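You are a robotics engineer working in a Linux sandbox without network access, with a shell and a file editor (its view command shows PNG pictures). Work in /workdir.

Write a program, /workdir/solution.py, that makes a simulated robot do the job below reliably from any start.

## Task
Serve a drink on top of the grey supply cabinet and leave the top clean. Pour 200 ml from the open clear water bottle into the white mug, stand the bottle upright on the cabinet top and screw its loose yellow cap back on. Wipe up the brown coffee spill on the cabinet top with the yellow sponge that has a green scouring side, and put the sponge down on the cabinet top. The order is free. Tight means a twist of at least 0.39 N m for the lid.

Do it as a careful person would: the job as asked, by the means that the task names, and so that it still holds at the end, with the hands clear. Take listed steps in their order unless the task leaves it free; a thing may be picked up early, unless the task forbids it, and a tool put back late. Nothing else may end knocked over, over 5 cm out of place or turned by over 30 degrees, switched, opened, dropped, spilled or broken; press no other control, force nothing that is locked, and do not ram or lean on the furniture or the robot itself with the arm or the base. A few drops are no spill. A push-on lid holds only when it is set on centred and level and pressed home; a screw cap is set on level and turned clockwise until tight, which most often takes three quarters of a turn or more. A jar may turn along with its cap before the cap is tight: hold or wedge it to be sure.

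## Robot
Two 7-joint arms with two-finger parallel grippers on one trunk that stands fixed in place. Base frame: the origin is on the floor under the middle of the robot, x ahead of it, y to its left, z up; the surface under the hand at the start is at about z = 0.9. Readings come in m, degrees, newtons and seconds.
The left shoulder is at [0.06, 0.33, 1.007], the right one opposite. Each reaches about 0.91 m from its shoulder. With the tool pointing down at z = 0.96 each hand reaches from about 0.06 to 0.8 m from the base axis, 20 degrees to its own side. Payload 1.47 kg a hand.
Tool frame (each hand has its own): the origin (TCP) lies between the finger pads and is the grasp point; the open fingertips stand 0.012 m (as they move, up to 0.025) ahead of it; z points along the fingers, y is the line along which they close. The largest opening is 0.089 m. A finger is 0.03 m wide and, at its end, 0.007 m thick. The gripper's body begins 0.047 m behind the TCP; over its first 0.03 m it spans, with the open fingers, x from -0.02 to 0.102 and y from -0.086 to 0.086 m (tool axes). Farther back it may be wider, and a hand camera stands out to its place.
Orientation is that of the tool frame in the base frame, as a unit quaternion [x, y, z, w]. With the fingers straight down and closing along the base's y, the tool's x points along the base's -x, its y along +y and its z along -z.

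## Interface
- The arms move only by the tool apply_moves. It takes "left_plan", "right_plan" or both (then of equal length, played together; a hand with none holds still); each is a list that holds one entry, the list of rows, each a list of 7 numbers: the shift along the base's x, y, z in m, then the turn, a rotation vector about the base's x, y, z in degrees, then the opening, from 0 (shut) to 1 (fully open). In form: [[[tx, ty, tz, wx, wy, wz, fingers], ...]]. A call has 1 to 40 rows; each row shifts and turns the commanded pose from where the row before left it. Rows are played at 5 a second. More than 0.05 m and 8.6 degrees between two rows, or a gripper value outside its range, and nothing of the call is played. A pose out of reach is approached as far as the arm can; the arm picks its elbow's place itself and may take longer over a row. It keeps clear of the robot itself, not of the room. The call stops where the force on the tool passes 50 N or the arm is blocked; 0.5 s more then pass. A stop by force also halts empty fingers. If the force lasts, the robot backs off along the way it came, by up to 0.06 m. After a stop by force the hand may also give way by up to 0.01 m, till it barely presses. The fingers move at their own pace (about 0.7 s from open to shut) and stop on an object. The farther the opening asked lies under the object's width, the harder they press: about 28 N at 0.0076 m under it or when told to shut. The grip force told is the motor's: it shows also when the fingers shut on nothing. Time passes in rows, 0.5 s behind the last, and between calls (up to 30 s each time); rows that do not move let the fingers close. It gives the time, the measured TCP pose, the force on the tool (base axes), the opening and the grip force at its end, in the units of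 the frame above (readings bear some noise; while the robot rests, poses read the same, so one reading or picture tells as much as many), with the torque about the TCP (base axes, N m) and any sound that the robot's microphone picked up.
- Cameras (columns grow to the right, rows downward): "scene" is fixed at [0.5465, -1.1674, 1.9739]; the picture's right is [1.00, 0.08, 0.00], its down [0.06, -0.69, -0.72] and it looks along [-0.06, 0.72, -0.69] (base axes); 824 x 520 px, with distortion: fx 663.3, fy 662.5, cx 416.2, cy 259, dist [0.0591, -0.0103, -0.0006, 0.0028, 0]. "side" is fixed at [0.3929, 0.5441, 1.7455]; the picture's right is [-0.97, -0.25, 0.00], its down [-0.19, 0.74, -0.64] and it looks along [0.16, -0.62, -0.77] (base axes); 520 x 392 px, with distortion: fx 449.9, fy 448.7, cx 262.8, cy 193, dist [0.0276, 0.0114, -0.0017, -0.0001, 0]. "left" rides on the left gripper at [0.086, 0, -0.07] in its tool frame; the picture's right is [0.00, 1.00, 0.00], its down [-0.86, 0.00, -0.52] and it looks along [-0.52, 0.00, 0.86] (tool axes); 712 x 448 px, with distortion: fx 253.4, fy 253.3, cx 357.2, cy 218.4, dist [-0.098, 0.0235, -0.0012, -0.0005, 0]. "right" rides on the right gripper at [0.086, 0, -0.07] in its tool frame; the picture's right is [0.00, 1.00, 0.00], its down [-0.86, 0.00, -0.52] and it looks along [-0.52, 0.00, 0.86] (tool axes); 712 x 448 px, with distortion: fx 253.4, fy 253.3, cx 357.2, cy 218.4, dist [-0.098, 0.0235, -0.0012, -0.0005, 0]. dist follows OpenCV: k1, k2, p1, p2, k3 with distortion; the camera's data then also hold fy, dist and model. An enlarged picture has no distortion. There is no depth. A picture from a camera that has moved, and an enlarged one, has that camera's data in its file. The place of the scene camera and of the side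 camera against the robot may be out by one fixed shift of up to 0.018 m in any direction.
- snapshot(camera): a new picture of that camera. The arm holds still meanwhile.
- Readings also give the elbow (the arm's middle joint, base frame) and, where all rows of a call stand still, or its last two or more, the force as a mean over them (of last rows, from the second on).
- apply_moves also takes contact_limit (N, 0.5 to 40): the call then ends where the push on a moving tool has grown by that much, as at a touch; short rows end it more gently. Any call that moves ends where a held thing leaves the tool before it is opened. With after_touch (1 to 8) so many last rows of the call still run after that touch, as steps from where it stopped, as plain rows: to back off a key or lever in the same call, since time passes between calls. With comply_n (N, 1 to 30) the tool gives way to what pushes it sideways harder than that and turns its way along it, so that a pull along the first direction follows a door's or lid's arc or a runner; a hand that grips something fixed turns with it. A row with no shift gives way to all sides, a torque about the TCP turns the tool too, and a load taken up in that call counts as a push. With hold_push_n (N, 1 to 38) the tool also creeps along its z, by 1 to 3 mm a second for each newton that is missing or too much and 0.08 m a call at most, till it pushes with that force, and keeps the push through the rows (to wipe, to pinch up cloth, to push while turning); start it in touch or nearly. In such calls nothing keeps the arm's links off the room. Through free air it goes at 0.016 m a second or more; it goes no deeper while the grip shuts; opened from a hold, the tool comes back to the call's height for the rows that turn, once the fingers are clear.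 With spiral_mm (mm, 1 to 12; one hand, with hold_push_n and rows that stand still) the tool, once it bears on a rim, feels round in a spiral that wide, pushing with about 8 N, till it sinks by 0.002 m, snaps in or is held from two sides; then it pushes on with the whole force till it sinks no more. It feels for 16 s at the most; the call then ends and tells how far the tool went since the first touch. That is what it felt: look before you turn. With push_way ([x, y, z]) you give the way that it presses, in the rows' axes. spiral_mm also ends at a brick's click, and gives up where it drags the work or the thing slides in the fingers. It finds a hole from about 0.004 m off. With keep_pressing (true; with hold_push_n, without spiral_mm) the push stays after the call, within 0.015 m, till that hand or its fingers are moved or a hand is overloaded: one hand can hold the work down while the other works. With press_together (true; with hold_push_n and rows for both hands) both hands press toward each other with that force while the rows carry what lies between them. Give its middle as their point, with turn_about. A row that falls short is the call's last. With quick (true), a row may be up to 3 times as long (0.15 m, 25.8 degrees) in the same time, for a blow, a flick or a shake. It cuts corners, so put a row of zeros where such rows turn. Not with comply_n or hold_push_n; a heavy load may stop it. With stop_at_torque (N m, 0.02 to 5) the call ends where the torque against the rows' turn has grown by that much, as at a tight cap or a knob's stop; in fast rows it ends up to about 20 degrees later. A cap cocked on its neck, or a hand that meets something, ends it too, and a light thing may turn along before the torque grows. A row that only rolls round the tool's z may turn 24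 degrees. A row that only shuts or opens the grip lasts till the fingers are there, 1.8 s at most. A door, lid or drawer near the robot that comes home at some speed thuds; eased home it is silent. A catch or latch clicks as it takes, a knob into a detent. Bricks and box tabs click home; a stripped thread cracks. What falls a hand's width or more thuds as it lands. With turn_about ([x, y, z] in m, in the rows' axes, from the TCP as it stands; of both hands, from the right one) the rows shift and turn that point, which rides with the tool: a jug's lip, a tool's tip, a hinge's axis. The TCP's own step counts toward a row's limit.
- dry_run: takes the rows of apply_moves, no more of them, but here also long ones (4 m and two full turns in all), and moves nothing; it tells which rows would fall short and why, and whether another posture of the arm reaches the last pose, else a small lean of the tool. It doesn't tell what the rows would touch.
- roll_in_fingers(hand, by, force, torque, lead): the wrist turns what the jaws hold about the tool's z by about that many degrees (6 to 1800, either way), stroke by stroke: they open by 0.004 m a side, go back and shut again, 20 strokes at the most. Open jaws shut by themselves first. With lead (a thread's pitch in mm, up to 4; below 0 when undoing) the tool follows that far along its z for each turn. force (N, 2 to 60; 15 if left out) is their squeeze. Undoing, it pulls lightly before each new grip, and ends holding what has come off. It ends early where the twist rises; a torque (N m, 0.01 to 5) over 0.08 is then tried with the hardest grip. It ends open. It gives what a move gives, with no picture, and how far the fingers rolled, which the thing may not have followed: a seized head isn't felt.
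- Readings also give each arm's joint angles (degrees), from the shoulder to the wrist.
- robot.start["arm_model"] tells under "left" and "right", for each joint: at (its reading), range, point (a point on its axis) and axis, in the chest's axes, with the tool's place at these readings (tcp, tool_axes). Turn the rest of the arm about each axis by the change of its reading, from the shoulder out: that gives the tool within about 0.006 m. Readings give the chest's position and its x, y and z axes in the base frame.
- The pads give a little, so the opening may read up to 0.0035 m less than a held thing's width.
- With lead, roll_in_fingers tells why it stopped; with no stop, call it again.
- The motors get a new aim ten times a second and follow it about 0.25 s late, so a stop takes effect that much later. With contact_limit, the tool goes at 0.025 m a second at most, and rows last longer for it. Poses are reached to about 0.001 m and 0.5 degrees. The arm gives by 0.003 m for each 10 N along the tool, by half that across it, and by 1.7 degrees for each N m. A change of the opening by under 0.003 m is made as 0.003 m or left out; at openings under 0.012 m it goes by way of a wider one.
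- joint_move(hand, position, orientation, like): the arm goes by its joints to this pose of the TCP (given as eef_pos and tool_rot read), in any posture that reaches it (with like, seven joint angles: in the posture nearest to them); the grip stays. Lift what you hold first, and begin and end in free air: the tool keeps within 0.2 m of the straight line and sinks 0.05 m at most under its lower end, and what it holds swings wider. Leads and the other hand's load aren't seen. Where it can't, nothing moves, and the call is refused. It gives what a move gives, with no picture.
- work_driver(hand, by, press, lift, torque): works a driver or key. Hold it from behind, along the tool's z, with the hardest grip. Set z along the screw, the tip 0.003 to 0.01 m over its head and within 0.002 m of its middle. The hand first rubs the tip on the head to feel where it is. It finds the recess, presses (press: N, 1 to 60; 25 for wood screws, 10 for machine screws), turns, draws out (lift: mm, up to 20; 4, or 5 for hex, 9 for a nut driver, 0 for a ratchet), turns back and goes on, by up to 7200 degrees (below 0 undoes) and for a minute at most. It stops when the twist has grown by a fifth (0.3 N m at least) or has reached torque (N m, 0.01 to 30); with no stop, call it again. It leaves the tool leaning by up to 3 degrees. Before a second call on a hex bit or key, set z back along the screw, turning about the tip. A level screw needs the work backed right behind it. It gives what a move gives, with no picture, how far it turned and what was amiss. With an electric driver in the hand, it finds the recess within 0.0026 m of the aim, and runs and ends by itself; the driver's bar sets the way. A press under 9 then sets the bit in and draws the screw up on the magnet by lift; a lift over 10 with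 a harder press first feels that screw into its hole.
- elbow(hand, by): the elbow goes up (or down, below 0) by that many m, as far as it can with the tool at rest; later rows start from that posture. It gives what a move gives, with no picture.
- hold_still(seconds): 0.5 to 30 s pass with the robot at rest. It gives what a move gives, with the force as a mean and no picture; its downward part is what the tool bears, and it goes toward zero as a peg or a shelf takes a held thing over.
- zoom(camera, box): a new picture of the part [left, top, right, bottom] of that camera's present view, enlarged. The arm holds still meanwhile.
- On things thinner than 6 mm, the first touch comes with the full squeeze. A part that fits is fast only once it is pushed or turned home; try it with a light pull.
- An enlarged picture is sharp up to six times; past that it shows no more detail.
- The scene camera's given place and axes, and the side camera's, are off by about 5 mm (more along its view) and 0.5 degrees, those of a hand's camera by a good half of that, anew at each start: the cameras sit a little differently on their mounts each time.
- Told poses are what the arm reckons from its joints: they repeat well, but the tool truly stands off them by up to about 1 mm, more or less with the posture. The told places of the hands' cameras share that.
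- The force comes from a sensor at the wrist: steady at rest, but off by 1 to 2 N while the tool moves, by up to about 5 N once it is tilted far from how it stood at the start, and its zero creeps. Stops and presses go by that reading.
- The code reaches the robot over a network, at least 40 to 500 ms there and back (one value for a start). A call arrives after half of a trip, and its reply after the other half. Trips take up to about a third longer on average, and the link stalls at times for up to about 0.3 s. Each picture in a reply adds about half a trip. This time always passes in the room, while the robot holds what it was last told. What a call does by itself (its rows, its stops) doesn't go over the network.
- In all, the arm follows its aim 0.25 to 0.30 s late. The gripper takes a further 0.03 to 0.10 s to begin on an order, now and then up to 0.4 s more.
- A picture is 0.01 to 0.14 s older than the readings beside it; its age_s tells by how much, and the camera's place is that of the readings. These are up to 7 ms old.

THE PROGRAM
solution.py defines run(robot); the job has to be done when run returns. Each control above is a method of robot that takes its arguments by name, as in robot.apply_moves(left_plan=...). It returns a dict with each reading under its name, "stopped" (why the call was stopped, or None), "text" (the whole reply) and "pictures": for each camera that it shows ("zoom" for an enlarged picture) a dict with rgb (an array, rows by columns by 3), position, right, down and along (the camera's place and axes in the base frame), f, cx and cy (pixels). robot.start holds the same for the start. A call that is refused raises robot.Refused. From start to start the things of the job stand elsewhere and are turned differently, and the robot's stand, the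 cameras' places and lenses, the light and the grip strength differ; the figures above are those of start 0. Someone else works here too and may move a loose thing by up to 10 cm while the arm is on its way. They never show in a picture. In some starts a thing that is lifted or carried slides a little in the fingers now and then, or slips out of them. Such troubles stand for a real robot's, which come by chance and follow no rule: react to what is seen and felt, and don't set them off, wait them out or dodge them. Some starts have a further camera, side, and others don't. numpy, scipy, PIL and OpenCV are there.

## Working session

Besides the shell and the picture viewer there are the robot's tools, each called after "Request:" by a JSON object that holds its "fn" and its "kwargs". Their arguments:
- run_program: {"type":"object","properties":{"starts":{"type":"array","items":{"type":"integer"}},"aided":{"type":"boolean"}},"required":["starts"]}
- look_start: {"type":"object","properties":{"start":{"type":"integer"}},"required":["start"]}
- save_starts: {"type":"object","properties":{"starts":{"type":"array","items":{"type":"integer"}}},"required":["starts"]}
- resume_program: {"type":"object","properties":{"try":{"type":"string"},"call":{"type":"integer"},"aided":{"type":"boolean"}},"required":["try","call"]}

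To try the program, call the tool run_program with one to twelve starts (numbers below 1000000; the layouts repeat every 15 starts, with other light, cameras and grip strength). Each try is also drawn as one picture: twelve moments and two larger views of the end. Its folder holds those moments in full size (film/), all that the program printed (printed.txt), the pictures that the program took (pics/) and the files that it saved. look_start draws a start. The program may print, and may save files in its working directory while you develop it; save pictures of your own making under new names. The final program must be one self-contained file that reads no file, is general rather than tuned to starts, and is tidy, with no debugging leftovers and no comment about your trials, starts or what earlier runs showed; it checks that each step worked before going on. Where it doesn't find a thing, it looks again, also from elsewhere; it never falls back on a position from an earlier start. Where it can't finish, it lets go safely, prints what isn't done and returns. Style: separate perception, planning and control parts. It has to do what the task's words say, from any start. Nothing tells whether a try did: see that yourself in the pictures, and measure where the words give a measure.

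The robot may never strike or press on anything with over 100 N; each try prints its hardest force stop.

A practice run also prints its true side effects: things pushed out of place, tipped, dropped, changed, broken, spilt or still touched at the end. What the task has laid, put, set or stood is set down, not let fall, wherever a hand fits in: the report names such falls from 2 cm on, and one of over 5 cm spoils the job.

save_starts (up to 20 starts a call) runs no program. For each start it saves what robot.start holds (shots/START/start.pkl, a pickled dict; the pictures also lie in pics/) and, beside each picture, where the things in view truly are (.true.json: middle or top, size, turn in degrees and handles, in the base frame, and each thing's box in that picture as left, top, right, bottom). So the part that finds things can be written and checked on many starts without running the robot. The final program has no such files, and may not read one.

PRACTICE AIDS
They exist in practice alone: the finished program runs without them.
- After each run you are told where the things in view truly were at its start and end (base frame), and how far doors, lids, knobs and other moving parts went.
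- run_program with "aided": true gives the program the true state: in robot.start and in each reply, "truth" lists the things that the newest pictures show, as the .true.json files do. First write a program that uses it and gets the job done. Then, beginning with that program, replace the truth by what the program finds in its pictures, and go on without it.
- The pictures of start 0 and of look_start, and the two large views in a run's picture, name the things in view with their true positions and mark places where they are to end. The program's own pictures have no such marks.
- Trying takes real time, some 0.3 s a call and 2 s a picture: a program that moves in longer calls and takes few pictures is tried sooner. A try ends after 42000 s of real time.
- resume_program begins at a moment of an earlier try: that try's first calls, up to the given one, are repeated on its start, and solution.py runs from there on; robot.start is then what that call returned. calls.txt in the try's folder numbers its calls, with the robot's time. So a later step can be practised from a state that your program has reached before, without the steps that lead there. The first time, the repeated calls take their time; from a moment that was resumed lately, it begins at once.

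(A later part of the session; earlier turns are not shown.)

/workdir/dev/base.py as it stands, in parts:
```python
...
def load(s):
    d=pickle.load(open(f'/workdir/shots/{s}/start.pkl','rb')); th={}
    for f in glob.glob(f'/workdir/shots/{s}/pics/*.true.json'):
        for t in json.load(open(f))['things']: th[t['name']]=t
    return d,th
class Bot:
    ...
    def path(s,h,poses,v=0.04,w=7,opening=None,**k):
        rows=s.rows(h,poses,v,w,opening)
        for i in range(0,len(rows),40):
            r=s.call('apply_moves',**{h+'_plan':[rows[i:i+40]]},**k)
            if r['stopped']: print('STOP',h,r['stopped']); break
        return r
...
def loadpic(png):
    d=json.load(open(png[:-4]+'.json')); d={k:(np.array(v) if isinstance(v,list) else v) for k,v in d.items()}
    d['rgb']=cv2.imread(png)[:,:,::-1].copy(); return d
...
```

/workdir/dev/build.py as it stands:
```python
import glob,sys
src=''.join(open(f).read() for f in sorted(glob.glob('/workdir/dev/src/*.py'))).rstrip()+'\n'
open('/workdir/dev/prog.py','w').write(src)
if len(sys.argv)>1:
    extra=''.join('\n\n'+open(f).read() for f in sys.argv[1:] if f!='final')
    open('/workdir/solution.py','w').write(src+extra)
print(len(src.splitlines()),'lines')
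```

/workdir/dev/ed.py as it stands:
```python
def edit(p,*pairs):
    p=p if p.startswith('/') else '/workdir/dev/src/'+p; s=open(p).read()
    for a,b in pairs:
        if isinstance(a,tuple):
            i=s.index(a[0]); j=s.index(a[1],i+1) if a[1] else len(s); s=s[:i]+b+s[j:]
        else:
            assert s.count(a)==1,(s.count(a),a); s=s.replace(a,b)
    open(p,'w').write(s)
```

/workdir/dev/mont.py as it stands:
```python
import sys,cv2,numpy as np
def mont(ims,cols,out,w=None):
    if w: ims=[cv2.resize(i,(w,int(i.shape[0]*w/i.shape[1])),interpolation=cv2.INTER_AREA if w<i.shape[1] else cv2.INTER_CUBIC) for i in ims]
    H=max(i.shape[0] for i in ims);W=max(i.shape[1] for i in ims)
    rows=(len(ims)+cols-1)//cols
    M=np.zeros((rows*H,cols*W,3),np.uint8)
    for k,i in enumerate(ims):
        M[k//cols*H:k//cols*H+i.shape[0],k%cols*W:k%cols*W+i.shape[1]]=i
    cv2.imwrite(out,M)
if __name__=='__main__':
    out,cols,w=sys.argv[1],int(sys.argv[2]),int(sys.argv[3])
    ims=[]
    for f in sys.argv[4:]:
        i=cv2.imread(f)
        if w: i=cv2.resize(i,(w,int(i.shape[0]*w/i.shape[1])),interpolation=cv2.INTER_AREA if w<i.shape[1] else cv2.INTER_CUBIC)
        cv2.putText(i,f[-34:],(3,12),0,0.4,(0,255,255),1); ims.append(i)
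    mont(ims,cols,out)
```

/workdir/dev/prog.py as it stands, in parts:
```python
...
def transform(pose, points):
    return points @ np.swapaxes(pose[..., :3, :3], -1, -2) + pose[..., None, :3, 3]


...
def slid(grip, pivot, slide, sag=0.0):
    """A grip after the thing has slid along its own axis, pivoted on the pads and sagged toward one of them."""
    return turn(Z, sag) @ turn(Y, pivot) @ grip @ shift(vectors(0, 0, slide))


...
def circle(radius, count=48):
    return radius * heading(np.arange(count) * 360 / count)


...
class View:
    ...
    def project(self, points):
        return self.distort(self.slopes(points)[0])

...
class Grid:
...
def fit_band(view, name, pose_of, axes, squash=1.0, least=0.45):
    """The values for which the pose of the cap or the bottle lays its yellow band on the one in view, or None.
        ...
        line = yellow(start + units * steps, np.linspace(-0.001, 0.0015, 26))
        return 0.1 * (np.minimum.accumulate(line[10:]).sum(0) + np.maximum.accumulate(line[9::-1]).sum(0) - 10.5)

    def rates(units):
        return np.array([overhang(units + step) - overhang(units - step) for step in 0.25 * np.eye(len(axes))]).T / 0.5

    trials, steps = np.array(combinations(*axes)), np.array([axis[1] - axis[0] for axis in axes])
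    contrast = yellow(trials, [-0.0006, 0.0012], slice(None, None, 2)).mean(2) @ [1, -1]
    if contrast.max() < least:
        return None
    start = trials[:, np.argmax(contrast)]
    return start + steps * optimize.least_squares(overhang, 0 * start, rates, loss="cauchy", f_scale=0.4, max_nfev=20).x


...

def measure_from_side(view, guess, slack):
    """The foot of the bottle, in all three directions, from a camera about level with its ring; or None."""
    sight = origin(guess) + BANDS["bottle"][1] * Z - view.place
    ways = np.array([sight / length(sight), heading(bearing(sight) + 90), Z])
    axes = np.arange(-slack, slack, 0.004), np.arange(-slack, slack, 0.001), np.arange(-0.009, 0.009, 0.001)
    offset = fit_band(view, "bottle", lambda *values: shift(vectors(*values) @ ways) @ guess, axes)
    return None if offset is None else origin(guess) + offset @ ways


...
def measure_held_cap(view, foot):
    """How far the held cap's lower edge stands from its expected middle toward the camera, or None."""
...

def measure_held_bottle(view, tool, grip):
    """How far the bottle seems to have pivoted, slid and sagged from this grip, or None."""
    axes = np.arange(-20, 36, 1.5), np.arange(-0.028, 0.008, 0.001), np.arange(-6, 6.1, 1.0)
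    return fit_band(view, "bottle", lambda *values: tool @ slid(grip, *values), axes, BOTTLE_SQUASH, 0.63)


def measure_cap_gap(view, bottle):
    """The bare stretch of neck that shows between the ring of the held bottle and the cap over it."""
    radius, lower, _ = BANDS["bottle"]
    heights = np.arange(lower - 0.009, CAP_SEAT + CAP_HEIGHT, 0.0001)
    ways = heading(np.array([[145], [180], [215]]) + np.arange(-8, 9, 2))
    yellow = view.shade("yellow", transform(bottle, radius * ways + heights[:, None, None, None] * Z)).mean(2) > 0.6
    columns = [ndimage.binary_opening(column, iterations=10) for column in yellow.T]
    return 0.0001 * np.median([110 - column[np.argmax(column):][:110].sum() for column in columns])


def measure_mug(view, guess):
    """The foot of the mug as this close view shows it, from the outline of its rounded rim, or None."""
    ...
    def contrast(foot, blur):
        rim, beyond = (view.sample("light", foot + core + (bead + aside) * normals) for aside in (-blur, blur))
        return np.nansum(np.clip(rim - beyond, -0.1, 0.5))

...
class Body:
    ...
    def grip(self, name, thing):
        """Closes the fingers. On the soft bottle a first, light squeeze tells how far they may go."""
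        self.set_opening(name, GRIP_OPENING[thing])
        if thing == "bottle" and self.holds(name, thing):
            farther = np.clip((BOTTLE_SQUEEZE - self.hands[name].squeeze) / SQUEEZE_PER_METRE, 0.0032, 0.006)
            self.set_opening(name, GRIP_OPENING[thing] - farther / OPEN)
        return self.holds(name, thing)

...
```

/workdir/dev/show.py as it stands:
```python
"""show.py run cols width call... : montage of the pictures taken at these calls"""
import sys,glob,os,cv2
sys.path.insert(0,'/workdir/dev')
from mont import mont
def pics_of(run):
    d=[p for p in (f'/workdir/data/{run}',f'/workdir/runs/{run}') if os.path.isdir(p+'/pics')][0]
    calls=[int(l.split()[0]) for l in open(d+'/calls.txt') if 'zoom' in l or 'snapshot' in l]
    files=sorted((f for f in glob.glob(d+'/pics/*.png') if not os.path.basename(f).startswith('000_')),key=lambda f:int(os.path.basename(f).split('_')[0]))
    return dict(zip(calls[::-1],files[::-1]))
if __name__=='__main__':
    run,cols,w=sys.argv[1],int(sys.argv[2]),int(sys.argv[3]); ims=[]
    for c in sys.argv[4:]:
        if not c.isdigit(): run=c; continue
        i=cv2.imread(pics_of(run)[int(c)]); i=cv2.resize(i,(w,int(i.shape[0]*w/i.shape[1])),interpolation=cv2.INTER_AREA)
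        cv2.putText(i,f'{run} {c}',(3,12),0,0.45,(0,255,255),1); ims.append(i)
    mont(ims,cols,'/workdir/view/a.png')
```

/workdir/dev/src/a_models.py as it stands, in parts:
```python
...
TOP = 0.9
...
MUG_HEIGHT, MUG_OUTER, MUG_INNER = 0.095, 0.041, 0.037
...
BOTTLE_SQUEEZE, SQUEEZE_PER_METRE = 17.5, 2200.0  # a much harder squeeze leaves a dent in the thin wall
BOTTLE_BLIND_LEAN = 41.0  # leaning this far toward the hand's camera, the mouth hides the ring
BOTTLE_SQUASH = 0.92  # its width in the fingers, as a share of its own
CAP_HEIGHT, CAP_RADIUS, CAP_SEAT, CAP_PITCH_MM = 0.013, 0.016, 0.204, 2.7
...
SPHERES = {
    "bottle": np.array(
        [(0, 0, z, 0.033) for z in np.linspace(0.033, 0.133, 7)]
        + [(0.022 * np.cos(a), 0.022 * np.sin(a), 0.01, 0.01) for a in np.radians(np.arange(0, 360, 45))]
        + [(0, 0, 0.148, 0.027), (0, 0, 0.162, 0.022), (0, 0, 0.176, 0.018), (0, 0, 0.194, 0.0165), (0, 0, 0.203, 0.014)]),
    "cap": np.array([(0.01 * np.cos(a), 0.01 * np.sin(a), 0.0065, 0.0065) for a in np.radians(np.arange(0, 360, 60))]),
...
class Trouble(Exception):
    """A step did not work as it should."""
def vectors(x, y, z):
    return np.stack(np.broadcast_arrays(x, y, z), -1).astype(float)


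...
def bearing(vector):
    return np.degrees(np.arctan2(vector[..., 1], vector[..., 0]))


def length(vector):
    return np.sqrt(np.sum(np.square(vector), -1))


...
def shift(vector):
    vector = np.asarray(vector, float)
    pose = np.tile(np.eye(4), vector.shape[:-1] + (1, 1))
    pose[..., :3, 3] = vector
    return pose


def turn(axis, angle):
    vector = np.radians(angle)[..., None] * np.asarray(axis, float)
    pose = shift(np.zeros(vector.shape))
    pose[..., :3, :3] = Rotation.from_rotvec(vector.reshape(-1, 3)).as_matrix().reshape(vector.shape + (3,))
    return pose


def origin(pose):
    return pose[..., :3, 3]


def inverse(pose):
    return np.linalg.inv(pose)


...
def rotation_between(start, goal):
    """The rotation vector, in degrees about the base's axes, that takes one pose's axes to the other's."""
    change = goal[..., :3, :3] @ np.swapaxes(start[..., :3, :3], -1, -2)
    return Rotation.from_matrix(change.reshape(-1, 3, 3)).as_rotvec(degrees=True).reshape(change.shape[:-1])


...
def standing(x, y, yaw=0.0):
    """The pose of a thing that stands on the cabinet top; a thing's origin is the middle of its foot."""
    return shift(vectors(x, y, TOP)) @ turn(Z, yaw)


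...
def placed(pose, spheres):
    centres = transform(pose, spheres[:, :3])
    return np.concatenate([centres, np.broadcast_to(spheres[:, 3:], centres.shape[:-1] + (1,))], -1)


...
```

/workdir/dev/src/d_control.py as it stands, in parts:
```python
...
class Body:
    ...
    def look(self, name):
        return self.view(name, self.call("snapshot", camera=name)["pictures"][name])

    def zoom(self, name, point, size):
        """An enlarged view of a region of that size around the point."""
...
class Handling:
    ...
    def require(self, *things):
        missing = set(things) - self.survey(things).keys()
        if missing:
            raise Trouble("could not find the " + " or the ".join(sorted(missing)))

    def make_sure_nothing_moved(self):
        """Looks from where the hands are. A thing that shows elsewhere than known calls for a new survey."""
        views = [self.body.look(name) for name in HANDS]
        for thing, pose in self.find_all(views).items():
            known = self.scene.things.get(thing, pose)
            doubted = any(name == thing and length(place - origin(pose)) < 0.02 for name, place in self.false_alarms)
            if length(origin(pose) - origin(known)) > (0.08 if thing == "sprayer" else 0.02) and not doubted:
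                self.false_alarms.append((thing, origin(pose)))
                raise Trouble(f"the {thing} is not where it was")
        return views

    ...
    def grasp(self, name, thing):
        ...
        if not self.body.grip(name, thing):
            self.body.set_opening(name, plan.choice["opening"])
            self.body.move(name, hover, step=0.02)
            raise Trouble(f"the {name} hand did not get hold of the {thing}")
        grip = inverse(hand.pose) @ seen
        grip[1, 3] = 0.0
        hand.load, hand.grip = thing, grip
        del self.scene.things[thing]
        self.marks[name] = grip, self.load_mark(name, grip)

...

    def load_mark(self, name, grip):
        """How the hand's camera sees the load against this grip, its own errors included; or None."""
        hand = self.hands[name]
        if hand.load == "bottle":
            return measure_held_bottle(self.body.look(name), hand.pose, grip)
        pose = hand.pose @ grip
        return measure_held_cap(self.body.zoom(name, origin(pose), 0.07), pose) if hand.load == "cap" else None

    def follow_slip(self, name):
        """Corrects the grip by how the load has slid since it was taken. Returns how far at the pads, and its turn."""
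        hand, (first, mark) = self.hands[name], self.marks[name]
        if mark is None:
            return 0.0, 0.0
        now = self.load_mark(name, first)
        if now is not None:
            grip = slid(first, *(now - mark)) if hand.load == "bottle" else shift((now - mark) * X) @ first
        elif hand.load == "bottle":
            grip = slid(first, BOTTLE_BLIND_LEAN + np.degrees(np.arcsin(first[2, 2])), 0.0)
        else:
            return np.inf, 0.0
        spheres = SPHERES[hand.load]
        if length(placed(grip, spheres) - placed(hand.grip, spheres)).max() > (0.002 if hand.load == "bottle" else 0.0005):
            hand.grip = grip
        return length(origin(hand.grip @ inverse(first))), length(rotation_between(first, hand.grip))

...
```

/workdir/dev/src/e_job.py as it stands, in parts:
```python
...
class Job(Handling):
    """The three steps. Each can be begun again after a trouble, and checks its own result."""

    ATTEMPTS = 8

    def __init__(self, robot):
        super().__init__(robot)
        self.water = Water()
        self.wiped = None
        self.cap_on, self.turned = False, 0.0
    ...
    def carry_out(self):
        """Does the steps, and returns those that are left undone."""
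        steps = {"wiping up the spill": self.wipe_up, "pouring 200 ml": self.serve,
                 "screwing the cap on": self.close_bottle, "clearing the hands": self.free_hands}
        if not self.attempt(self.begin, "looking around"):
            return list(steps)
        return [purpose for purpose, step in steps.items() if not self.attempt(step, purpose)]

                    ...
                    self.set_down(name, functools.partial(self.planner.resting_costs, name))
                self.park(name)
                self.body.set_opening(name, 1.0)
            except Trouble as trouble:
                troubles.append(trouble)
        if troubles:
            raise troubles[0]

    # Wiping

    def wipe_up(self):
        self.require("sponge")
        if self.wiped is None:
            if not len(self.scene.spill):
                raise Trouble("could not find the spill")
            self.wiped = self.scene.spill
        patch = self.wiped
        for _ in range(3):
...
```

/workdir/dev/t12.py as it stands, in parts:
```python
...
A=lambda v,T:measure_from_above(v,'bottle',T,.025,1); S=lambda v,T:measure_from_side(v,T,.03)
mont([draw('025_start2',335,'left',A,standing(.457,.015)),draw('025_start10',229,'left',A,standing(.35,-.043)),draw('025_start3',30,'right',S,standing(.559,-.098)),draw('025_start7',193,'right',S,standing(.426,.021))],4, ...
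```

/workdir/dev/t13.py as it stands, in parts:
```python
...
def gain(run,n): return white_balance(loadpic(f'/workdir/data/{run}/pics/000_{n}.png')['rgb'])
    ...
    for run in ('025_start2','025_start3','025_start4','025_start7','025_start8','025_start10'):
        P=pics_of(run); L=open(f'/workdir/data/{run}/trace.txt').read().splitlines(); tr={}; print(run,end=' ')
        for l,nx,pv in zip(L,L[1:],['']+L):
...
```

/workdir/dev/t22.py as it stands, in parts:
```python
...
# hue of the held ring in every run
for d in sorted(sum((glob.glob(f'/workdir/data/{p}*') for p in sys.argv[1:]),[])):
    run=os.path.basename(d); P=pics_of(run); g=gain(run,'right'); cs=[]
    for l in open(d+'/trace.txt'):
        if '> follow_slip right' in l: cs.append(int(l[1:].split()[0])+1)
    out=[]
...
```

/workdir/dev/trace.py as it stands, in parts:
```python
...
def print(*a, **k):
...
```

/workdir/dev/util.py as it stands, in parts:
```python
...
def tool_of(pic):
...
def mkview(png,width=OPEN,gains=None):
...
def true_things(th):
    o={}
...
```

```bash
cd /workdir/dev; cat > t23.py <<'E'
from t13 import *
import prog,inspect
src=inspect.getsource(prog.fit_band)
exec(src.replace('    if contrast.max() < least','    fit_band.c=contrast.max(); fit_band.s=trials[:, np.argmax(contrast)]; fit_band.edge=edge\n    if contrast.max() < 0.3'),prog.__dict__)
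run=sys.argv[1]; P=pics_of(run); g=gain(run,'right'); ims=[]
for c in map(int,sys.argv[2:]):
    pic=loadpic(P[c]); T=tool_of(pic); v=mkview(P[c],gains=g); G=grip()
    r=prog.measure_held_bottle(v,T,G); print(c,round(prog.fit_band.c,2),prog.fit_band.s,r)
    y=(v.layers['yellow']*200).astype('uint8'); i=cv2.resize(cv2.cvtColor(y,cv2.COLOR_GRAY2BGR)[20:110,276:436],(640,360),interpolation=cv2.INTER_NEAREST)
    for vals,col in ((prog.fit_band.s,(0,0,255)),(r,(0,255,0))):
        for p in v.project(transform(T@slid(G,*vals),prog.fit_band.edge)): cv2.circle(i,(int((p[0]-276+.5)*4),int((p[1]-20+.5)*4)),2,col,-1)
    cv2.putText(i,str(c),(3,12),0,.5,(0,255,255)); ims.append(i)
mont(ims,2,'/workdir/view/a.png'); print(pic['f'],pic['cx'],pic['cy'],pic['dist'])
E
python t23.py 031_start60 87 101 109 365
```

```text
87 0.68 [-0.5    0.003 -2.   ] [ 0.4857  0.0032 -1.7911]
101 0.68 [-0.5    0.003 -2.   ] [ 1.0904  0.0032 -1.5996]
109 0.66 [-8.     0.002 -4.   ] [-8.281   0.0019 -3.4378]
365 0.66 [-8.     0.002 -4.   ] [-7.6639  0.0016 -3.5514]
253.4 357.2 218.4 [-0.098   0.0235 -0.0012 -0.0005  0.    ]
```

View /workdir/view/a.png

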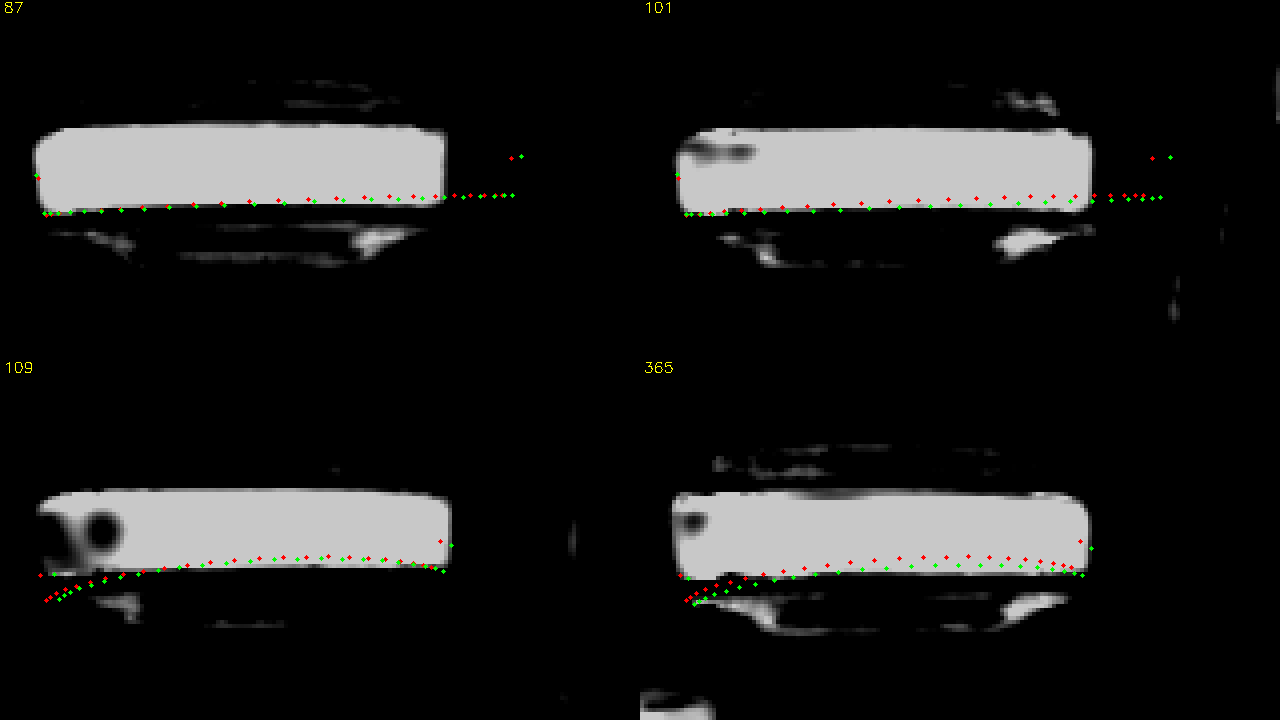

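```bash
cd /workdir/dev; grep -h "PRINT Trouble" ../data/02[5-9]*/trace.txt ../data/03*/trace.txt | cut -d']' -f2- | sort | uniq -c | sort -rn; ls ../data | tr '\n' ' '; python - <<'E'
from ed import edit
edit('a_models.py',("BOTTLE_BLIND_LEAN = 41.0  # leaning this far toward the hand's camera, the mouth hides the ring\n",''))
edit('b_perception.py',
('def measure_from_side(view, guess, slack):','def measure_from_side(view, guess, slack, squash=1.0):'),
('shift(vectors(*values) @ ways) @ guess, axes)','shift(vectors(*values) @ ways) @ guess, axes, squash)'),
(('def measure_held_bottle','def measure_cap_gap'),'''def measure_held_bottle(view, tool, grip):
    """The grip in which the bottle shows, or None. Near the known grip, a ring partly lost in glare will do."""
    anywhere = np.arange(-24, 36, 1.5), np.arange(-0.028, 0.008, 0.001), np.arange(-6, 6.1, 1.0)
    nearby = np.array([0, 1.5]), np.array([0, -0.001]), np.arange(-2, 2.1, 1.0)
    for axes, least in ((anywhere, 0.75), (nearby, 0.45), (anywhere, 0.63)):
        change = fit_band(view, "bottle", lambda *values: tool @ slid(grip, *values), axes, BOTTLE_SQUASH, least)
        if change is not None:
            return slid(grip, *change)
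    return None


'''))
edit('d_control.py',
('self.marks[name] = grip, self.load_mark(name, grip)','self.marks[name] = grip, self.first_mark(name)'),
(('    def load_mark(','        spheres = SPHERES[hand.load]'),'''    def first_mark(self, name):
        """How far off the hand's camera sees the load that it has just grasped, its own errors included; or None."""
        hand = self.hands[name]
        pose = hand.pose @ hand.grip
        if hand.load == "bottle":
            foot = measure_from_side(self.body.look(name), pose, 0.022, BOTTLE_SQUASH)
            return None if foot is None else (foot - origin(pose)) @ hand.pose[:3, :3]
        return self.cap_mark(name, pose) if hand.load == "cap" else None

    def cap_mark(self, name, pose):
        return measure_held_cap(self.body.zoom(name, origin(pose), 0.07), pose)

    def follow_slip(self, name):
        """Corrects the grip by how the load has slid since it was taken. Returns how far at the pads, and its turn."""
        hand, (first, mark) = self.hands[name], self.marks[name]
        if mark is None:
            return 0.0, 0.0
        if hand.load == "bottle":
            grip = measure_held_bottle(self.body.look(name), hand.pose @ shift(mark), hand.grip)
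        else:
            now = self.cap_mark(name, hand.pose @ first)
            grip = None if now is None else shift((now - mark) * X) @ first
        if grip is None:
            return np.inf, 0.0
'''))
E
python build.py; cat > t19.py <<'E'
from t13 import *
import prog,inspect,os
src=inspect.getsource(prog.fit_band)
exec(src.replace('    if contrast.max() < least','    fit_band.c.append(contrast.max())\n    if contrast.max() < least'),prog.__dict__)
for d in sorted(sum((glob.glob(f'/workdir/data/{p}*') for p in sys.argv[1:]),[])):
    run=os.path.basename(d); P=pics_of(run); g=gain(run,'right'); out=[]; G=None; cs=[]; piv=[]; c=None
    for l in open(d+'/trace.txt'):
        if (m:=re.match(r'\[(\d+) \S+ > sight_from_side right 0.022',l)):
            k=min(k for k in P if k>int(m[1])+1); T=tool_of(loadpic(P[k])); pose=standing(*origin(T)[:2],bearing(T[:3,0]+T[:3,2])); G=G0=inverse(T)@pose
            prog.fit_band.c=[]; f=prog.measure_from_side(mkview(P[k],gains=g),pose,.022,BOTTLE_SQUASH)
            mark=None if f is None else (f-origin(pose))@T[:3,:3]
            out.append(f'G{k}:{prog.fit_band.c[0]:.2f}'+(str((mark*1e3).round().astype(int)) if f is not None else 'None'))
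        if '> follow_slip right' in l and mark is not None:
            c=int(l[1:].split()[0])+1
            if c not in P or 'right' not in P[c]: continue
            prog.fit_band.c=[]; r=prog.measure_held_bottle(mkview(P[c],gains=g),tool_of(loadpic(P[c]))@shift(mark),G); cs.append(prog.fit_band.c[0])
            if r is None: out.append(f'{c}:None{np.round(prog.fit_band.c,2)}'); continue
            piv.append(rotation_between(G0,r)[1])
            if length(placed(r,SPHERES['bottle'])-placed(G,SPHERES['bottle'])).max()>.002:
                G=r; out.append(f'{c}:{prog.fit_band.c[0]:.2f}(%.0f,%.0f|%.0f)'%(*rotation_between(G0,r)[1:],1e3*length(origin(G@inverse(G0)))))
    if cs: print(run[3:],'min c %.2f piv %.1f..%.1f'%(min(cs),min(piv),max(piv)),*out[:12])
E
python t19.py 031 > /tmp/a.txt & python t19.py 029 030 > /tmp/b.txt; wait; cat /tmp/b.txt /tmp/a.txt
```

```text
     16  PRINT Trouble in screwing the cap on: could not find the bottle.
     15  PRINT Trouble in pouring 200 ml: the bottle has slid too far in the fingers.
     14  PRINT Trouble in pouring 200 ml: the mug is not where it was.
     14  PRINT Trouble in freeing the right hand: the right hand has no way to a place for the bottle.
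     12  PRINT Trouble in pouring 200 ml: the bottle did not come to stand on the top.
      8  PRINT Trouble in screwing the cap on: the right hand has no way to a place for the bottle.
      8  PRINT Trouble in clearing the hands: the right hand has no way to a place for the bottle.
      7  PRINT Trouble in screwing the cap on: the cap is not tight on the neck.
      6  PRINT Trouble in pouring 200 ml: the right hand has no way to a place for the bottle.
      5  PRINT Trouble in screwing the cap on: the bottle is not under the hand.
      5  PRINT Trouble in pouring 200 ml: the right hand has no way to where it should go.
      4  PRINT Trouble in screwing the cap on: the bottle is not where it was.
      2  PRINT Trouble in screwing the cap on: the cap has slid in the fingers.
      2  PRINT Trouble in pouring 200 ml: the right hand did not arrive: it is out of reach.
      1  PRINT Trouble in wiping up the spill: the sprayer is not where it was.
      1  PRINT Trouble in wiping up the spill: the bottle is not where it was.
      1  PRINT Trouble in screwing the cap on: the right hand did not arrive: stopped in row 4 (right hand): the arm was blocked (forearm on something outside); the commanded pose is now the measured one.
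      1  PRINT Trouble in screwing the cap on: the neck does not show under the hand.
      1  PRINT Trouble in screwing the cap on: could not find the cap.
      1  PRINT Trouble in pouring 200 ml: the mug holds only 40 ml.
      1  PRINT Trouble in pouring 200 ml: the bottle slipped out of the right hand.
      1  PRINT Trouble in pouring 200 ml: the bottle is not where it was.
      1  PRINT Trouble in pouring 200 ml: could not find the bottle.
      1  PRINT Trouble in freeing the left hand: the left hand has no way to a place for the cap.
008 009 010 011 015 016 021_start0 021_start2 022_start2 023_start2 024_start1 024_start3 024_start5 025_start10 025_start2 025_start3 025_start4 025_start7 025_start8 026_start11 026_start12 026_start13 026_start14 026_start2 026_start3 026_start6 026_start8 026_start9 028_start11 028_start13 028_start20 028_start23 028_start27 028_start29 028_start30 028_start31 029_start13 029_start23 029_start29 029_start31 030_start21 030_start22 030_start24 030_start25 030_start26 030_start28 030_start32 030_start33 030_start34 030_start45 031_start25 031_start50 031_start52 031_start53 031_start57 031_start59 031_start60 031_start61 031_start62 arm.pkl survey 1791 lines
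_start13 min c 0.85 piv -2.0..3.9 G65:0.99[ 0 -4 10] 79:0.85(-2,1|5) 84:0.91(4,0|2) 111:0.95(3,0|3) 128:1.00(2,0|3) G221:1.00[-1 -3  5]
_start23 min c 0.99 piv 0.0..0.8 G20:1.00[-3  1  4] G90:1.00[-3  1  2] G232:1.00[-3  1  4]
_start29 min c 0.76 piv -0.2..1.1 G20:0.99[ 4 -3 -3] G92:1.00[ 4 -3 -3] 136:0.98(1,-0|0) 148:1.00(-0,0|0) G249:0.91[ 4 -3 -6]
_start31 min c 0.66 piv -5.2..0.9 G67:1.00[ 2  3 -4] G121:1.00[ 2  3 -4] G179:1.00[ 2  3 -6] G241:1.00[ 2  3 -4] 258:0.85(-1,0|0) 261:0.78(-5,1|1) 285:0.81(-1,0|0) 291:1.00(1,-0|0) 305:0.99(-0,0|0) G392:1.00[ 2  3 -2]
_start21 min c 0.94 piv -0.1..0.2 G61:1.00[ 5 -1 -5] G219:1.00[ 5 -1 -5]
_start22 min c 0.91 piv -0.1..0.2 G60:1.00[0 0 0] G192:1.00[1 0 3]
_start24 min c 0.82 piv -5.3..1.0 G66:1.00[-1  2 -4] 85:0.89(-5,1|2) 91:0.89(1,-0|0) G226:1.00[-1  1 -4]
_start25 min c 1.00 piv -0.2..0.0 G62:1.00[-3  4  2] G269:0.89[-2  3  0]
_start26 min c 0.86 piv -0.4..0.3 G64:1.00[ 1 -2 -2] G201:0.98[ 1 -2 -6]
_start28 min c 0.88 piv 1.0..2.6 G63:1.00[3 0 0] 74:1.00(1,0|9) 82:0.88(2,-0|9) 118:1.00(1,0|9) G219:1.00[ 3  0 -2]
_start32 min c 0.94 piv 0.2..1.1 G58:1.00[ 0 -1  8] 127:1.00(1,0|1) G200:1.00[-2 -1  3]
_start33 min c 0.95 piv 0.0..12.1 G20:1.00[-1 -3  3] G90:1.00[-1 -3  2] 99:1.00(1,0|15) 111:1.00(2,0|16) G135:0.99[-1 -3  2] 144:1.00(9,-0|5) 191:1.00(12,0|8) G260:1.00[-1 -3  0]
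_start34 min c 0.98 piv -0.2..0.8 G44:0.97[3 0 6] G126:0.96[3 1 8] G263:1.00[2 1 1]
_start45 min c 0.81 piv -5.3..1.2 G62:0.98[ 4  1 -3] 76:1.00(1,-0|3) G108:0.96[3 1 2] 125:0.81(-5,1|1) 134:0.83(1,-0|0) 155:0.82(-5,1|1) 161:1.00(0,-0|0) G262:0.96[ 3  1 -1]
_start25 min c 0.97 piv -0.3..0.8 G71:1.00[-3  3  4] G200:1.00[-3  3  4]
_start50 min c 0.90 piv -0.1..0.7 G71:1.00[0 3 2] G185:1.00[0 3 1]
_start52 min c 0.94 piv -0.0..0.7 G68:0.97[-5  3  2] G210:0.96[-5  3  2] G297:0.98[-5  4  2]
_start53 min c 0.98 piv -0.5..-0.0 G28:0.95[ 2 -1  7] G114:1.00[ 2 -1  1] G243:0.99[ 2 -1  1]
_start57 min c 0.89 piv -0.2..1.0 G72:1.00[-1  1  8] G187:1.00[-1  1  6]
_start59 min c 0.89 piv -0.1..1.2 G30:0.97[-2  0  0] G102:0.92[-2  0 -1] 121:0.89(1,-0|1) 168:0.98(-0,0|0) G264:0.99[-1  1  0]
_start60 min c 0.74 piv -6.8..6.1 G87:0.99[ 3 -5 12] 106:0.78(-6,1|1) 109:0.74(-7,1|1) 114:0.98(1,0|0) 149:0.98(6,0|0) 155:1.00(4,0|1) 161:1.00(5,0|1) G191:0.95[ 3 -6 13] G254:1.00[ 3 -6 11] G356:1.00[ 3 -6 11]
_start61 min c 0.80 piv -4.8..0.7 G72:1.00[-3  3  1] 110:0.80(-5,1|1) 113:0.94(-0,0|0) G220:1.00[-3  3  1]
_start62 min c 0.94 piv -0.0..0.9 G69:1.00[0 2 1] G172:1.00[0 2 0] G223:0.94[0 2 2]
```

```bash
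cd /workdir/dev; python - <<'E'
from ed import edit
edit('b_perception.py',
('"""The grip in which the bottle shows, or None. Near the known grip, a ring partly lost in glare will do."""','"""The grip in which the bottle shows, or None. Glare may hide a flank of the ring, so the known grip is preferred."""'),
('np.arange(-2, 2.1, 1.0)\n    for axes, least in ((anywhere, 0.75), (nearby, 0.45), (anywhere, 0.63)):','np.arange(-1.5, 1.6, 0.5)\n    for axes, least in ((nearby, 0.6), (anywhere, 0.63), (nearby, 0.45)):'))
E
python build.py; python t19.py 031 028 > /tmp/a.txt & python t19.py 029 030 > /tmp/b.txt; wait; cat /tmp/b.txt /tmp/a.txt | sed -E 's/G[0-9]+:[0-9.]+\[[^]]*\]/G/g'; grep -B25 -A12 "PRINT Trouble in pouring 200 ml: the bottle slipped" ../data/02*/trace.txt | cut -c1-200 | grep -E "TRUTH|tilt|      r|PRINT" | sed 's/.*trace.txt//'
```

```text
1791 lines
_start13 min c 0.14 piv -2.0..3.7 G 79:0.14(-2,1|5) 84:0.72(1,0|4) 87:0.83(3,0|2) 120:0.91(2,0|3) G
_start23 min c 0.98 piv 0.0..0.8 G G G
_start29 min c 0.83 piv -0.2..1.1 G G 136:0.98(1,-0|0) 148:0.84(-0,0|0) G
_start31 min c 0.65 piv -1.0..0.9 G G G G G
_start21 min c 0.94 piv -0.1..0.2 G G
_start22 min c 0.91 piv -0.1..0.2 G G
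_start24 min c 0.81 piv 0.1..1.0 G 91:0.88(1,-0|0) G
_start25 min c 0.98 piv -0.2..0.0 G G
_start26 min c 0.83 piv -0.4..0.3 G G
_start28 min c 0.00 piv 1.0..2.6 G 74:0.00(1,0|9) 82:0.87(3,-0|8) 118:0.79(1,0|9) G
_start32 min c 0.94 piv 0.2..1.1 G 127:1.00(1,0|1) G
_start33 min c 0.00 piv 0.0..12.1 G G 99:0.00(1,0|15) 111:1.00(2,0|16) G 144:0.25(9,-0|5) 191:0.17(12,0|8) G
_start34 min c 0.98 piv -0.2..0.8 G G G
_start45 min c 0.43 piv -0.1..1.2 G 76:0.43(1,-0|3) G G
_start11 min c 0.33 piv 0.1..6.7 G 79:0.33(7,-0|0) G
_start13 min c 0.00 piv -0.2..30.6 G 78:0.00(30,-0|0) 84:0.98(31,0|2) G 129:1.00(2,-0|0)
_start20 min c 0.46 piv 0.1..8.4 G 121:0.46(8,0|0) G
_start23 min c 0.00 piv -19.1..0.8 G G 101:0.00(-19,5|27) 107:None[0.41 0.47 0.41] 114:None[0.35 0.55 0.35] 115:None[0.36 0.54 0.36] 120:None[0.   0.36 0.  ] 121:None[0.   0.36 0.  ] 128:None[0.22 0.42 0.22] 131:None[0.   0.41 0.  ] G 181:None[0.   0.43 0.  ]
_start27 min c 0.00 piv 0.2..3.7 G 73:0.05(3,-0|6) 76:None[0.   0.38 0.  ] 82:None[0.   0.45 0.  ] 89:None[0.   0.45 0.  ] 90:None[0.   0.45 0.  ] 97:None[0.05 0.45 0.05] 100:None[0.05 0.45 0.05] 102:None[0.05 0.45 0.05] 107:None[0.   0.45 0.  ] 108:None[0.   0.45 0.  ] 115:None[0.01 0.45 0.01]
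_start29 min c 0.00 piv -0.2..35.9 G G 105:None[0.  0.5 0. ] 111:0.00(30,0|1) 118:0.46(32,-1|0) 119:None[0.27 0.56 0.27] 124:None[0.43 0.59 0.43] 125:None[0.43 0.6  0.43] 130:None[0.43 0.6  0.43] 131:None[0.41 0.59 0.41] 136:None[0.41 0.59 0.41] 137:None[0.39 0.59 0.39]
_start30 min c 0.00 piv -5.1..6.2 G 79:None[0.   0.53 0.  ] 85:0.00(-4,2|9) 92:None[0.44 0.57 0.44] 93:0.49(-5,1|10) G 145:0.37(6,-0|0) G
_start31 min c -0.01 piv 0.1..24.7 G 78:None[0.   0.53 0.  ] 84:None[0.   0.47 0.  ] 91:None[0.   0.48 0.  ] 92:None[0.   0.49 0.  ] 97:-0.01(21,-2|11) 98:0.58(25,-0|1) G G
_start25 min c 0.97 piv -0.3..0.8 G G
_start50 min c 0.90 piv -0.1..0.7 G G
_start52 min c 0.92 piv -0.0..0.7 G G G
_start53 min c 0.95 piv -0.5..-0.0 G G G
_start57 min c 0.89 piv -0.2..1.0 G G
_start59 min c 0.89 piv -0.1..1.2 G G 121:0.91(1,-0|1) 168:0.91(-0,-0|0) G
_start60 min c 0.63 piv -0.5..6.1 G 149:0.63(6,0|0) 155:0.76(4,0|1) 161:1.00(5,0|1) G G G
_start61 min c 0.71 piv -0.4..0.7 G G
_start62 min c 0.93 piv -0.0..0.9 G G G
-[221 364s]      r [ 0.3328 -0.2033  1.1805] [  37  -32  -17  111    9   99 -141] w0.0887/0 [ 0.  -0.6 -0.5]  
-[222 367s]      r [ 0.3054 -0.2023  1.0736] [  17  -59  -30  160   43   71 -125] w0.0887/0 [ 0.2 -0.7  0.3]  
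-[223 369s]      r [ 0.4035 -0.274   1.0144] [  24  -44  -56  167   74   56 -138] w0.0887/0 [ 0.1 -0.6  0.5]  
-[227 371s]      r [ 0.4115 -0.2811  1.0132] [  26  -42  -59  164   74   57 -138] w0.0887/0 [ 0.4 -0.5  0.4]  
-[228 376s]      r [ 0.4685 -0.198   1.0151] [  47  -29  -54  158  103   53 -151] w0.0887/0 [ 0.  -1.   0.5]  
-[231 380s]      r [ 0.4684 -0.1983  1.0153] [  47  -29  -54  158  103   54 -151] w0.0588/8 [ 0.1 -0.8  0.5]  
-[232 382s]      r [ 0.4681 -0.1988  1.0156] [  47  -29  -54  158  103   54 -151] w0.0570/18 [-0.5 -1.4  3.2]  
-[234 384s]      r [ 0.4682 -0.1993  1.0559] [  43  -36  -47  157  101   47 -144] w0.0514/0 [ 0.5 -0.5  0. ] stopped in row 5 (right hand): the held thing left the tool; th
:[234 384s] PRINT Trouble in pouring 200 ml: the bottle slipped out of the right hand.
-[236 389s]      r [ 0.3005 -0.3396  1.2798] [  50  -35  -23   88  -15  123 -158] w0.0514/0 [-0.1 -0.6 -1. ]  
-[237 390s]      r [ 0.3006 -0.3394  1.2794] [  49  -34  -23   88  -15  123 -158] w0.0887/0 [-0.1 -0.7 -0.9]  
-[51 83s]      r [ 0.6081 -0.2113  1.0143] [  52   -2  -49  142  147   55 -161] w0.0887/0 [-0.6  0.4  0. ]  
-[55 85s]      r [ 0.6074 -0.2137  1.0145] [  52   -2  -49  142  146   55 -161] w0.0887/0 [-0.3  0.4  0. ]  
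-[56 90s]      r [ 0.6938 -0.1644  1.0141] [  53   19  -46  124  154   56 -150] w0.0887/0 [-0.5  0.3 -0.1]  
-[59 94s]      r [ 0.694  -0.1652  1.0142] [  52   19  -46  124  153   56 -150] w0.0601/8 [-0.5 -0.9  0.9]  
-[60 96s]      r [ 0.6944 -0.1648  1.0142] [  52   19  -46  124  153   56 -150] w0.0571/17 [ 0.1 -0.6  2.5]  
-[62 98s]      r [ 0.6947 -0.1646  1.0559] [  54   13  -47  122  150   49 -149] w0.0544/8 [-1.1  0.7  2.3]  
-[65 102s]      r [ 0.6863 -0.1775  1.1175] [  52    6  -47  119  132   47 -138] w0.0517/0 [-0.7  0.2 -0.1] stopped in row 3 (right hand): the held thing left the tool; th
:[65 102s] PRINT Trouble in pouring 200 ml: the bottle slipped out of the right hand.
-[68 108s]      r [ 0.2996 -0.3398  1.28  ] [  46  -34  -22   88  -14  123 -160] w0.0517/0 [-0.1  0.7  0. ]  
-[69 110s]      r [ 0.2999 -0.3398  1.2801] [  46  -34  -22   88  -14  123 -160] w0.0887/0 [-0.2  0.2  0.1]  
```

```bash
cd /workdir/dev; cat alarms.py; python alarms.py 031; python show.py 031_start60 2 712 63 64
```

```text
from util import *
from show import pics_of
import re
N={'lid':'cap','water bottle':'bottle','spray bottle':'sprayer','mug':'mug','sponge':'sponge'}
for run in sys.argv[1:]:
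    P=pics_of(run); d=f'/workdir/data/{run}'; tr={}; known={}
    G={n:white_balance(loadpic(f'{d}/pics/000_{n}.png')['rgb']) for n in HANDS}
    for l in open(d+'/trace.txt'):
        m=re.search(r'TRUTH (.*?) \[(.*?)\]',l)
        if m: tr[N[m[1]]]=np.array(m[2].split(),float)[:2]
        if '< survey' in l: known.update({a:np.array(b.split(),float)[:2].round(3) for a,b in re.findall(r'(\w+):\[(.*?)\]',l)})
        m=re.match(r'\[(\d+) \S+ ! (make_sure_nothing_moved|read_level|calibrate_over_neck) the (\w+) is not where',l)
        if m:
            c=int(m[1]); t=m[3]; print(run,c,m[2][:6],t,'true',tr.get(t),'survey',known.get(t),end=' ')
            if m[2][0]=='m':
                vs=[mkview(P[c-1],gains=G['left']),mkview(P[c],gains=G['right'])]; g=Grid((.29,-.6),(.8,.25))
                f=lambda v:(lambda p:None if p is None else origin(p)[:2].round(3))(FINDERS[t](v,g))
                print('both',f(vs),'L',vs[0].place.round(2),f(vs[:1]),'R',vs[1].place.round(2),f(vs[1:]),end='')
            print()Traceback (most recent call last):
  File "/workdir/dev/alarms.py", line 6, in <module>
    P=pics_of(run); d=f'/workdir/data/{run}'; tr={}; known={}
  File "/workdir/dev/show.py", line 6, in pics_of
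    d=[p for p in (f'/workdir/data/{run}',f'/workdir/runs/{run}') if os.path.isdir(p+'/pics')][0]
      ~~~~~~~~~~~~~~~~~~~~~~~~~~~~~~~~~~~~~~~~~~~~~~~~~~~~~~~~~~~~~~~~~~~~~~~~~~~~~~~~~~~~~~~~^^^
IndexError: list index out of range
```

View /workdir/view/a.png

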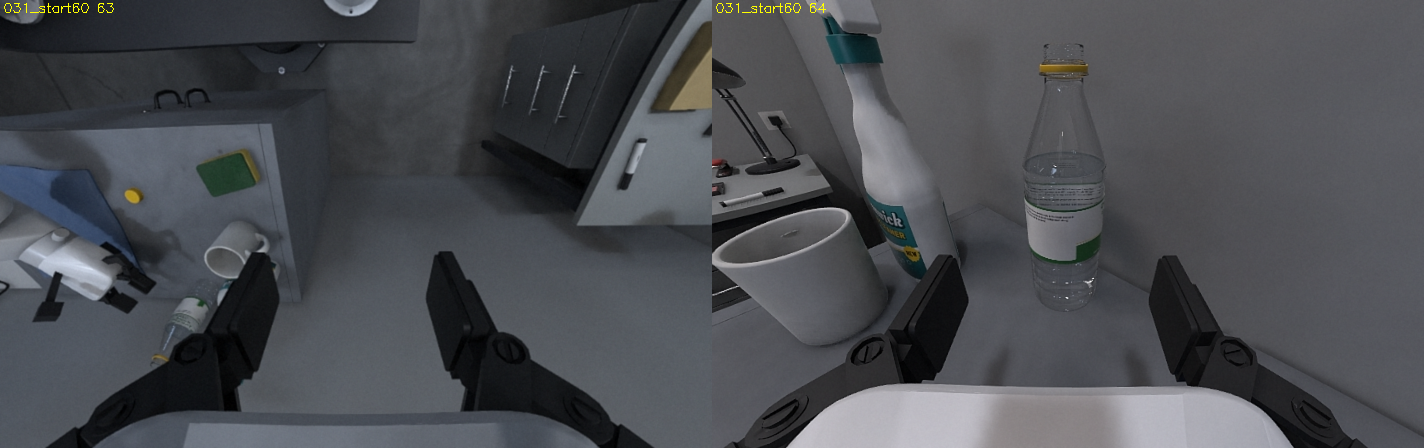

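```bash
cd /workdir/dev; python alarms.py 031_start60 029_start31 030_start45; grep -B12 -A3 "cap has slid" ../data/031_start52/trace.txt | head -40 | cut -c1-150
```

```text
031_start60 64 make_s mug true [0.527 0.111] survey [0.526 0.086] both [0.529 0.107] L [0.21 0.34 1.35] None R [ 0.56 -0.16  1.1 ] [0.529 0.107]
029_start31 83 read_l mug true [0.501 0.105] survey [0.501 0.09 ] 
029_start31 140 read_l mug true [0.501 0.105] survey [0.5  0.09] 
029_start31 204 read_l mug true [0.501 0.105] survey [0.501 0.09 ] 
030_start45 72 make_s mug true [0.509 0.051] survey [0.528 0.095] both [0.512 0.032] L [0.57 0.23 1.14] [0.512 0.032] R [ 0.46 -0.02  1.22] None
[203 263s] < refine [0.3533 0.0003 0.9   ]
[204 265s]      r [ 0.3535 -0.0994  1.0146] [  58  -27  -58  158   78   70 -141] w0.0887/0 [ 0.2 -0.2  0.8]  
[205 271s]      r [0.3533 0.0001 1.0129] [  72  -17  -51  154  100   66 -147] w0.0887/0 [0.2 0.  0.6]  
[205 271s] > sight_from_side right 0.0220
[206 271s] < sight_from_side [0.3537 0.0003 0.9   ]
[206 271s] > weigh right
[207 273s] < weigh -62.1814
[208 275s]      r [0.3532 0.0001 1.013 ] [  72  -17  -51  154  100   66 -147] w0.0596/7 [-0.1 -0.3  1. ]  
[209 276s]      r [0.3532 0.     1.013 ] [  72  -17  -51  154  100   66 -147] w0.0581/15 [ 0.  -0.4  1. ]  
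[210 276s] > set_cap_on left right
[210 276s] > follow_slip left
[211 276s] < follow_slip 0.0030,0.0000
[211 276s] ! set_cap_on the cap has slid in the fingers
[211 276s] ! close_bottle the cap has slid in the fingers
[211 276s] PRINT Trouble in screwing the cap on: the cap has slid in the fingers.
[211 276s] > free_hands
[211 276s] > let_go right
[212 278s]      r [0.3532 0.     1.013 ] [  72  -17  -51  154  100   66 -147] w0.0884/0 [0.2 0.  0.7]  
```

```bash
cd /workdir/dev; cat > t24.py <<'E'
from t13 import *
import os
# mug: survey error and watcher error against the truth
for d in sorted(sum((glob.glob(f'/workdir/data/{p}*') for p in sys.argv[1:]),[])):
    run=os.path.basename(d); P=pics_of(run); g=gain(run,'left'); s=int(run.split('start')[1]); tm=origin(true_things(load(s%15)[1])['mug']); E=[]; 
    if s==45: continue
    for l in open(d+'/trace.txt'):
        if '< survey' in l and (m:=re.search(r'mug:\[(.*?)\]',l)): known=np.array(m[1].split(),float)
        if '> read_level' in l and len(E)<16:
            c=int(l[1:].split()[0])+1; E.append(c); k=known
    out=[]
    for c in E[::5]:
        v=mkview(P[c],gains=g); f=measure_mug(v,standing(*k[:2])); sight=k+MUG_HEIGHT*Z-v.place
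        out.append(None if f is None else ((f-sight*(f[2]-TOP)/sight[2]-tm)[:2]*1e3).round().astype(int))
    print(run[3:],'survey',((k-tm)[:2]*1e3).round().astype(int),'watch',*out)
E
python t24.py 031 > /tmp/a.txt & python t24.py 029 030 > /tmp/b.txt; wait; cat /tmp/b.txt /tmp/a.txt
```

```text
_start13 survey [-5 -3] watch [ 1 -3] [ 1 -3] [ 1 -3]
_start23 survey [-4 -5] watch [-3 -2] [-3 -2] [-3 -2] [-3 -2]
_start29 survey [-1 -3] watch [1 3] [2 2] [2 2]
_start31 survey [0 4] watch [-2  5] [-2  5] [-3  4] [-3  4]
_start21 survey [-2  1] watch [2 0] [2 0] [2 0]
_start22 survey [ 1 -4] watch [0 4] [0 4] [0 4] [0 4]
_start24 survey [1 1] watch [-2 -1] [-2 -1] [-2 -1] [-2 -1]
_start25 survey [ 0 -1] watch [0 1] [0 1] [0 1] [0 1]
_start26 survey [-4 -2] watch [-1 -2] [-1 -2] [-1 -2] [0 3]
_start28 survey [-3  0] watch [0 3] [0 3] [0 3]
_start32 survey [ 0 -2] watch [-2  5] [-2  5] [-2  5]
_start33 survey [ 0 -4] watch [-2  6] [-2  6] [-2  6]
_start34 survey [-5 -1] watch [2 1] [3 1] [3 1] [3 1]
_start25 survey [ 1 -1] watch [1 1] [1 1] [1 1] [3 2]
_start50 survey [-1  2] watch [-1 -1] [-1 -1] [2 3]
_start52 survey [ 3 -1] watch [-1 -3] [-2 -3] [-1 -3]
_start53 survey [-3 -4] watch [1 1] [1 1] [1 1] [ 6 -3]
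_start57 survey [-1 -3] watch [4 6] [4 6] [4 6]
_start59 survey [-1  0] watch [2 2] [2 2] [2 2]
_start60 survey [-4 -6] watch [ 2 -4]
_start61 survey [-1  1] watch [ 0 -3] [-1 -4] [0 0]
_start62 survey [-3  2] watch [-1  2] [-1  2] [-1  2]
```

```bash
cd /workdir/dev; python - <<'E'
from ed import edit
edit('d_control.py',('(0.08 if thing == "sprayer" else 0.02)','(0.08 if thing == "sprayer" else 0.025)'))
edit('e_job.py',
('''        steps = {"wiping up the spill": self.wipe_up, "pouring 200 ml": self.serve,
                 "screwing the cap on": self.close_bottle, "clearing the hands": self.free_hands}
''','''        steps = {"wiping up the spill": self.wipe_up, "pouring 200 ml": self.serve, "screwing the cap on": self.close_bottle,
                 "leaving the top in order": self.inspect, "clearing the hands": self.free_hands}
'''),
('''    # Wiping
''','''    def inspect(self):
        """A last look: the things of the job stand on the top, and no coffee shows on it."""
        self.require("bottle", "mug", "sponge")
        if len(self.scene.spill):
            raise Trouble("the top is still stained")

    # Wiping
'''),
('"""The three steps. Each','"""The steps of the job. Each'))
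E
python build.py trace.py
```

```text
1797 lines
```

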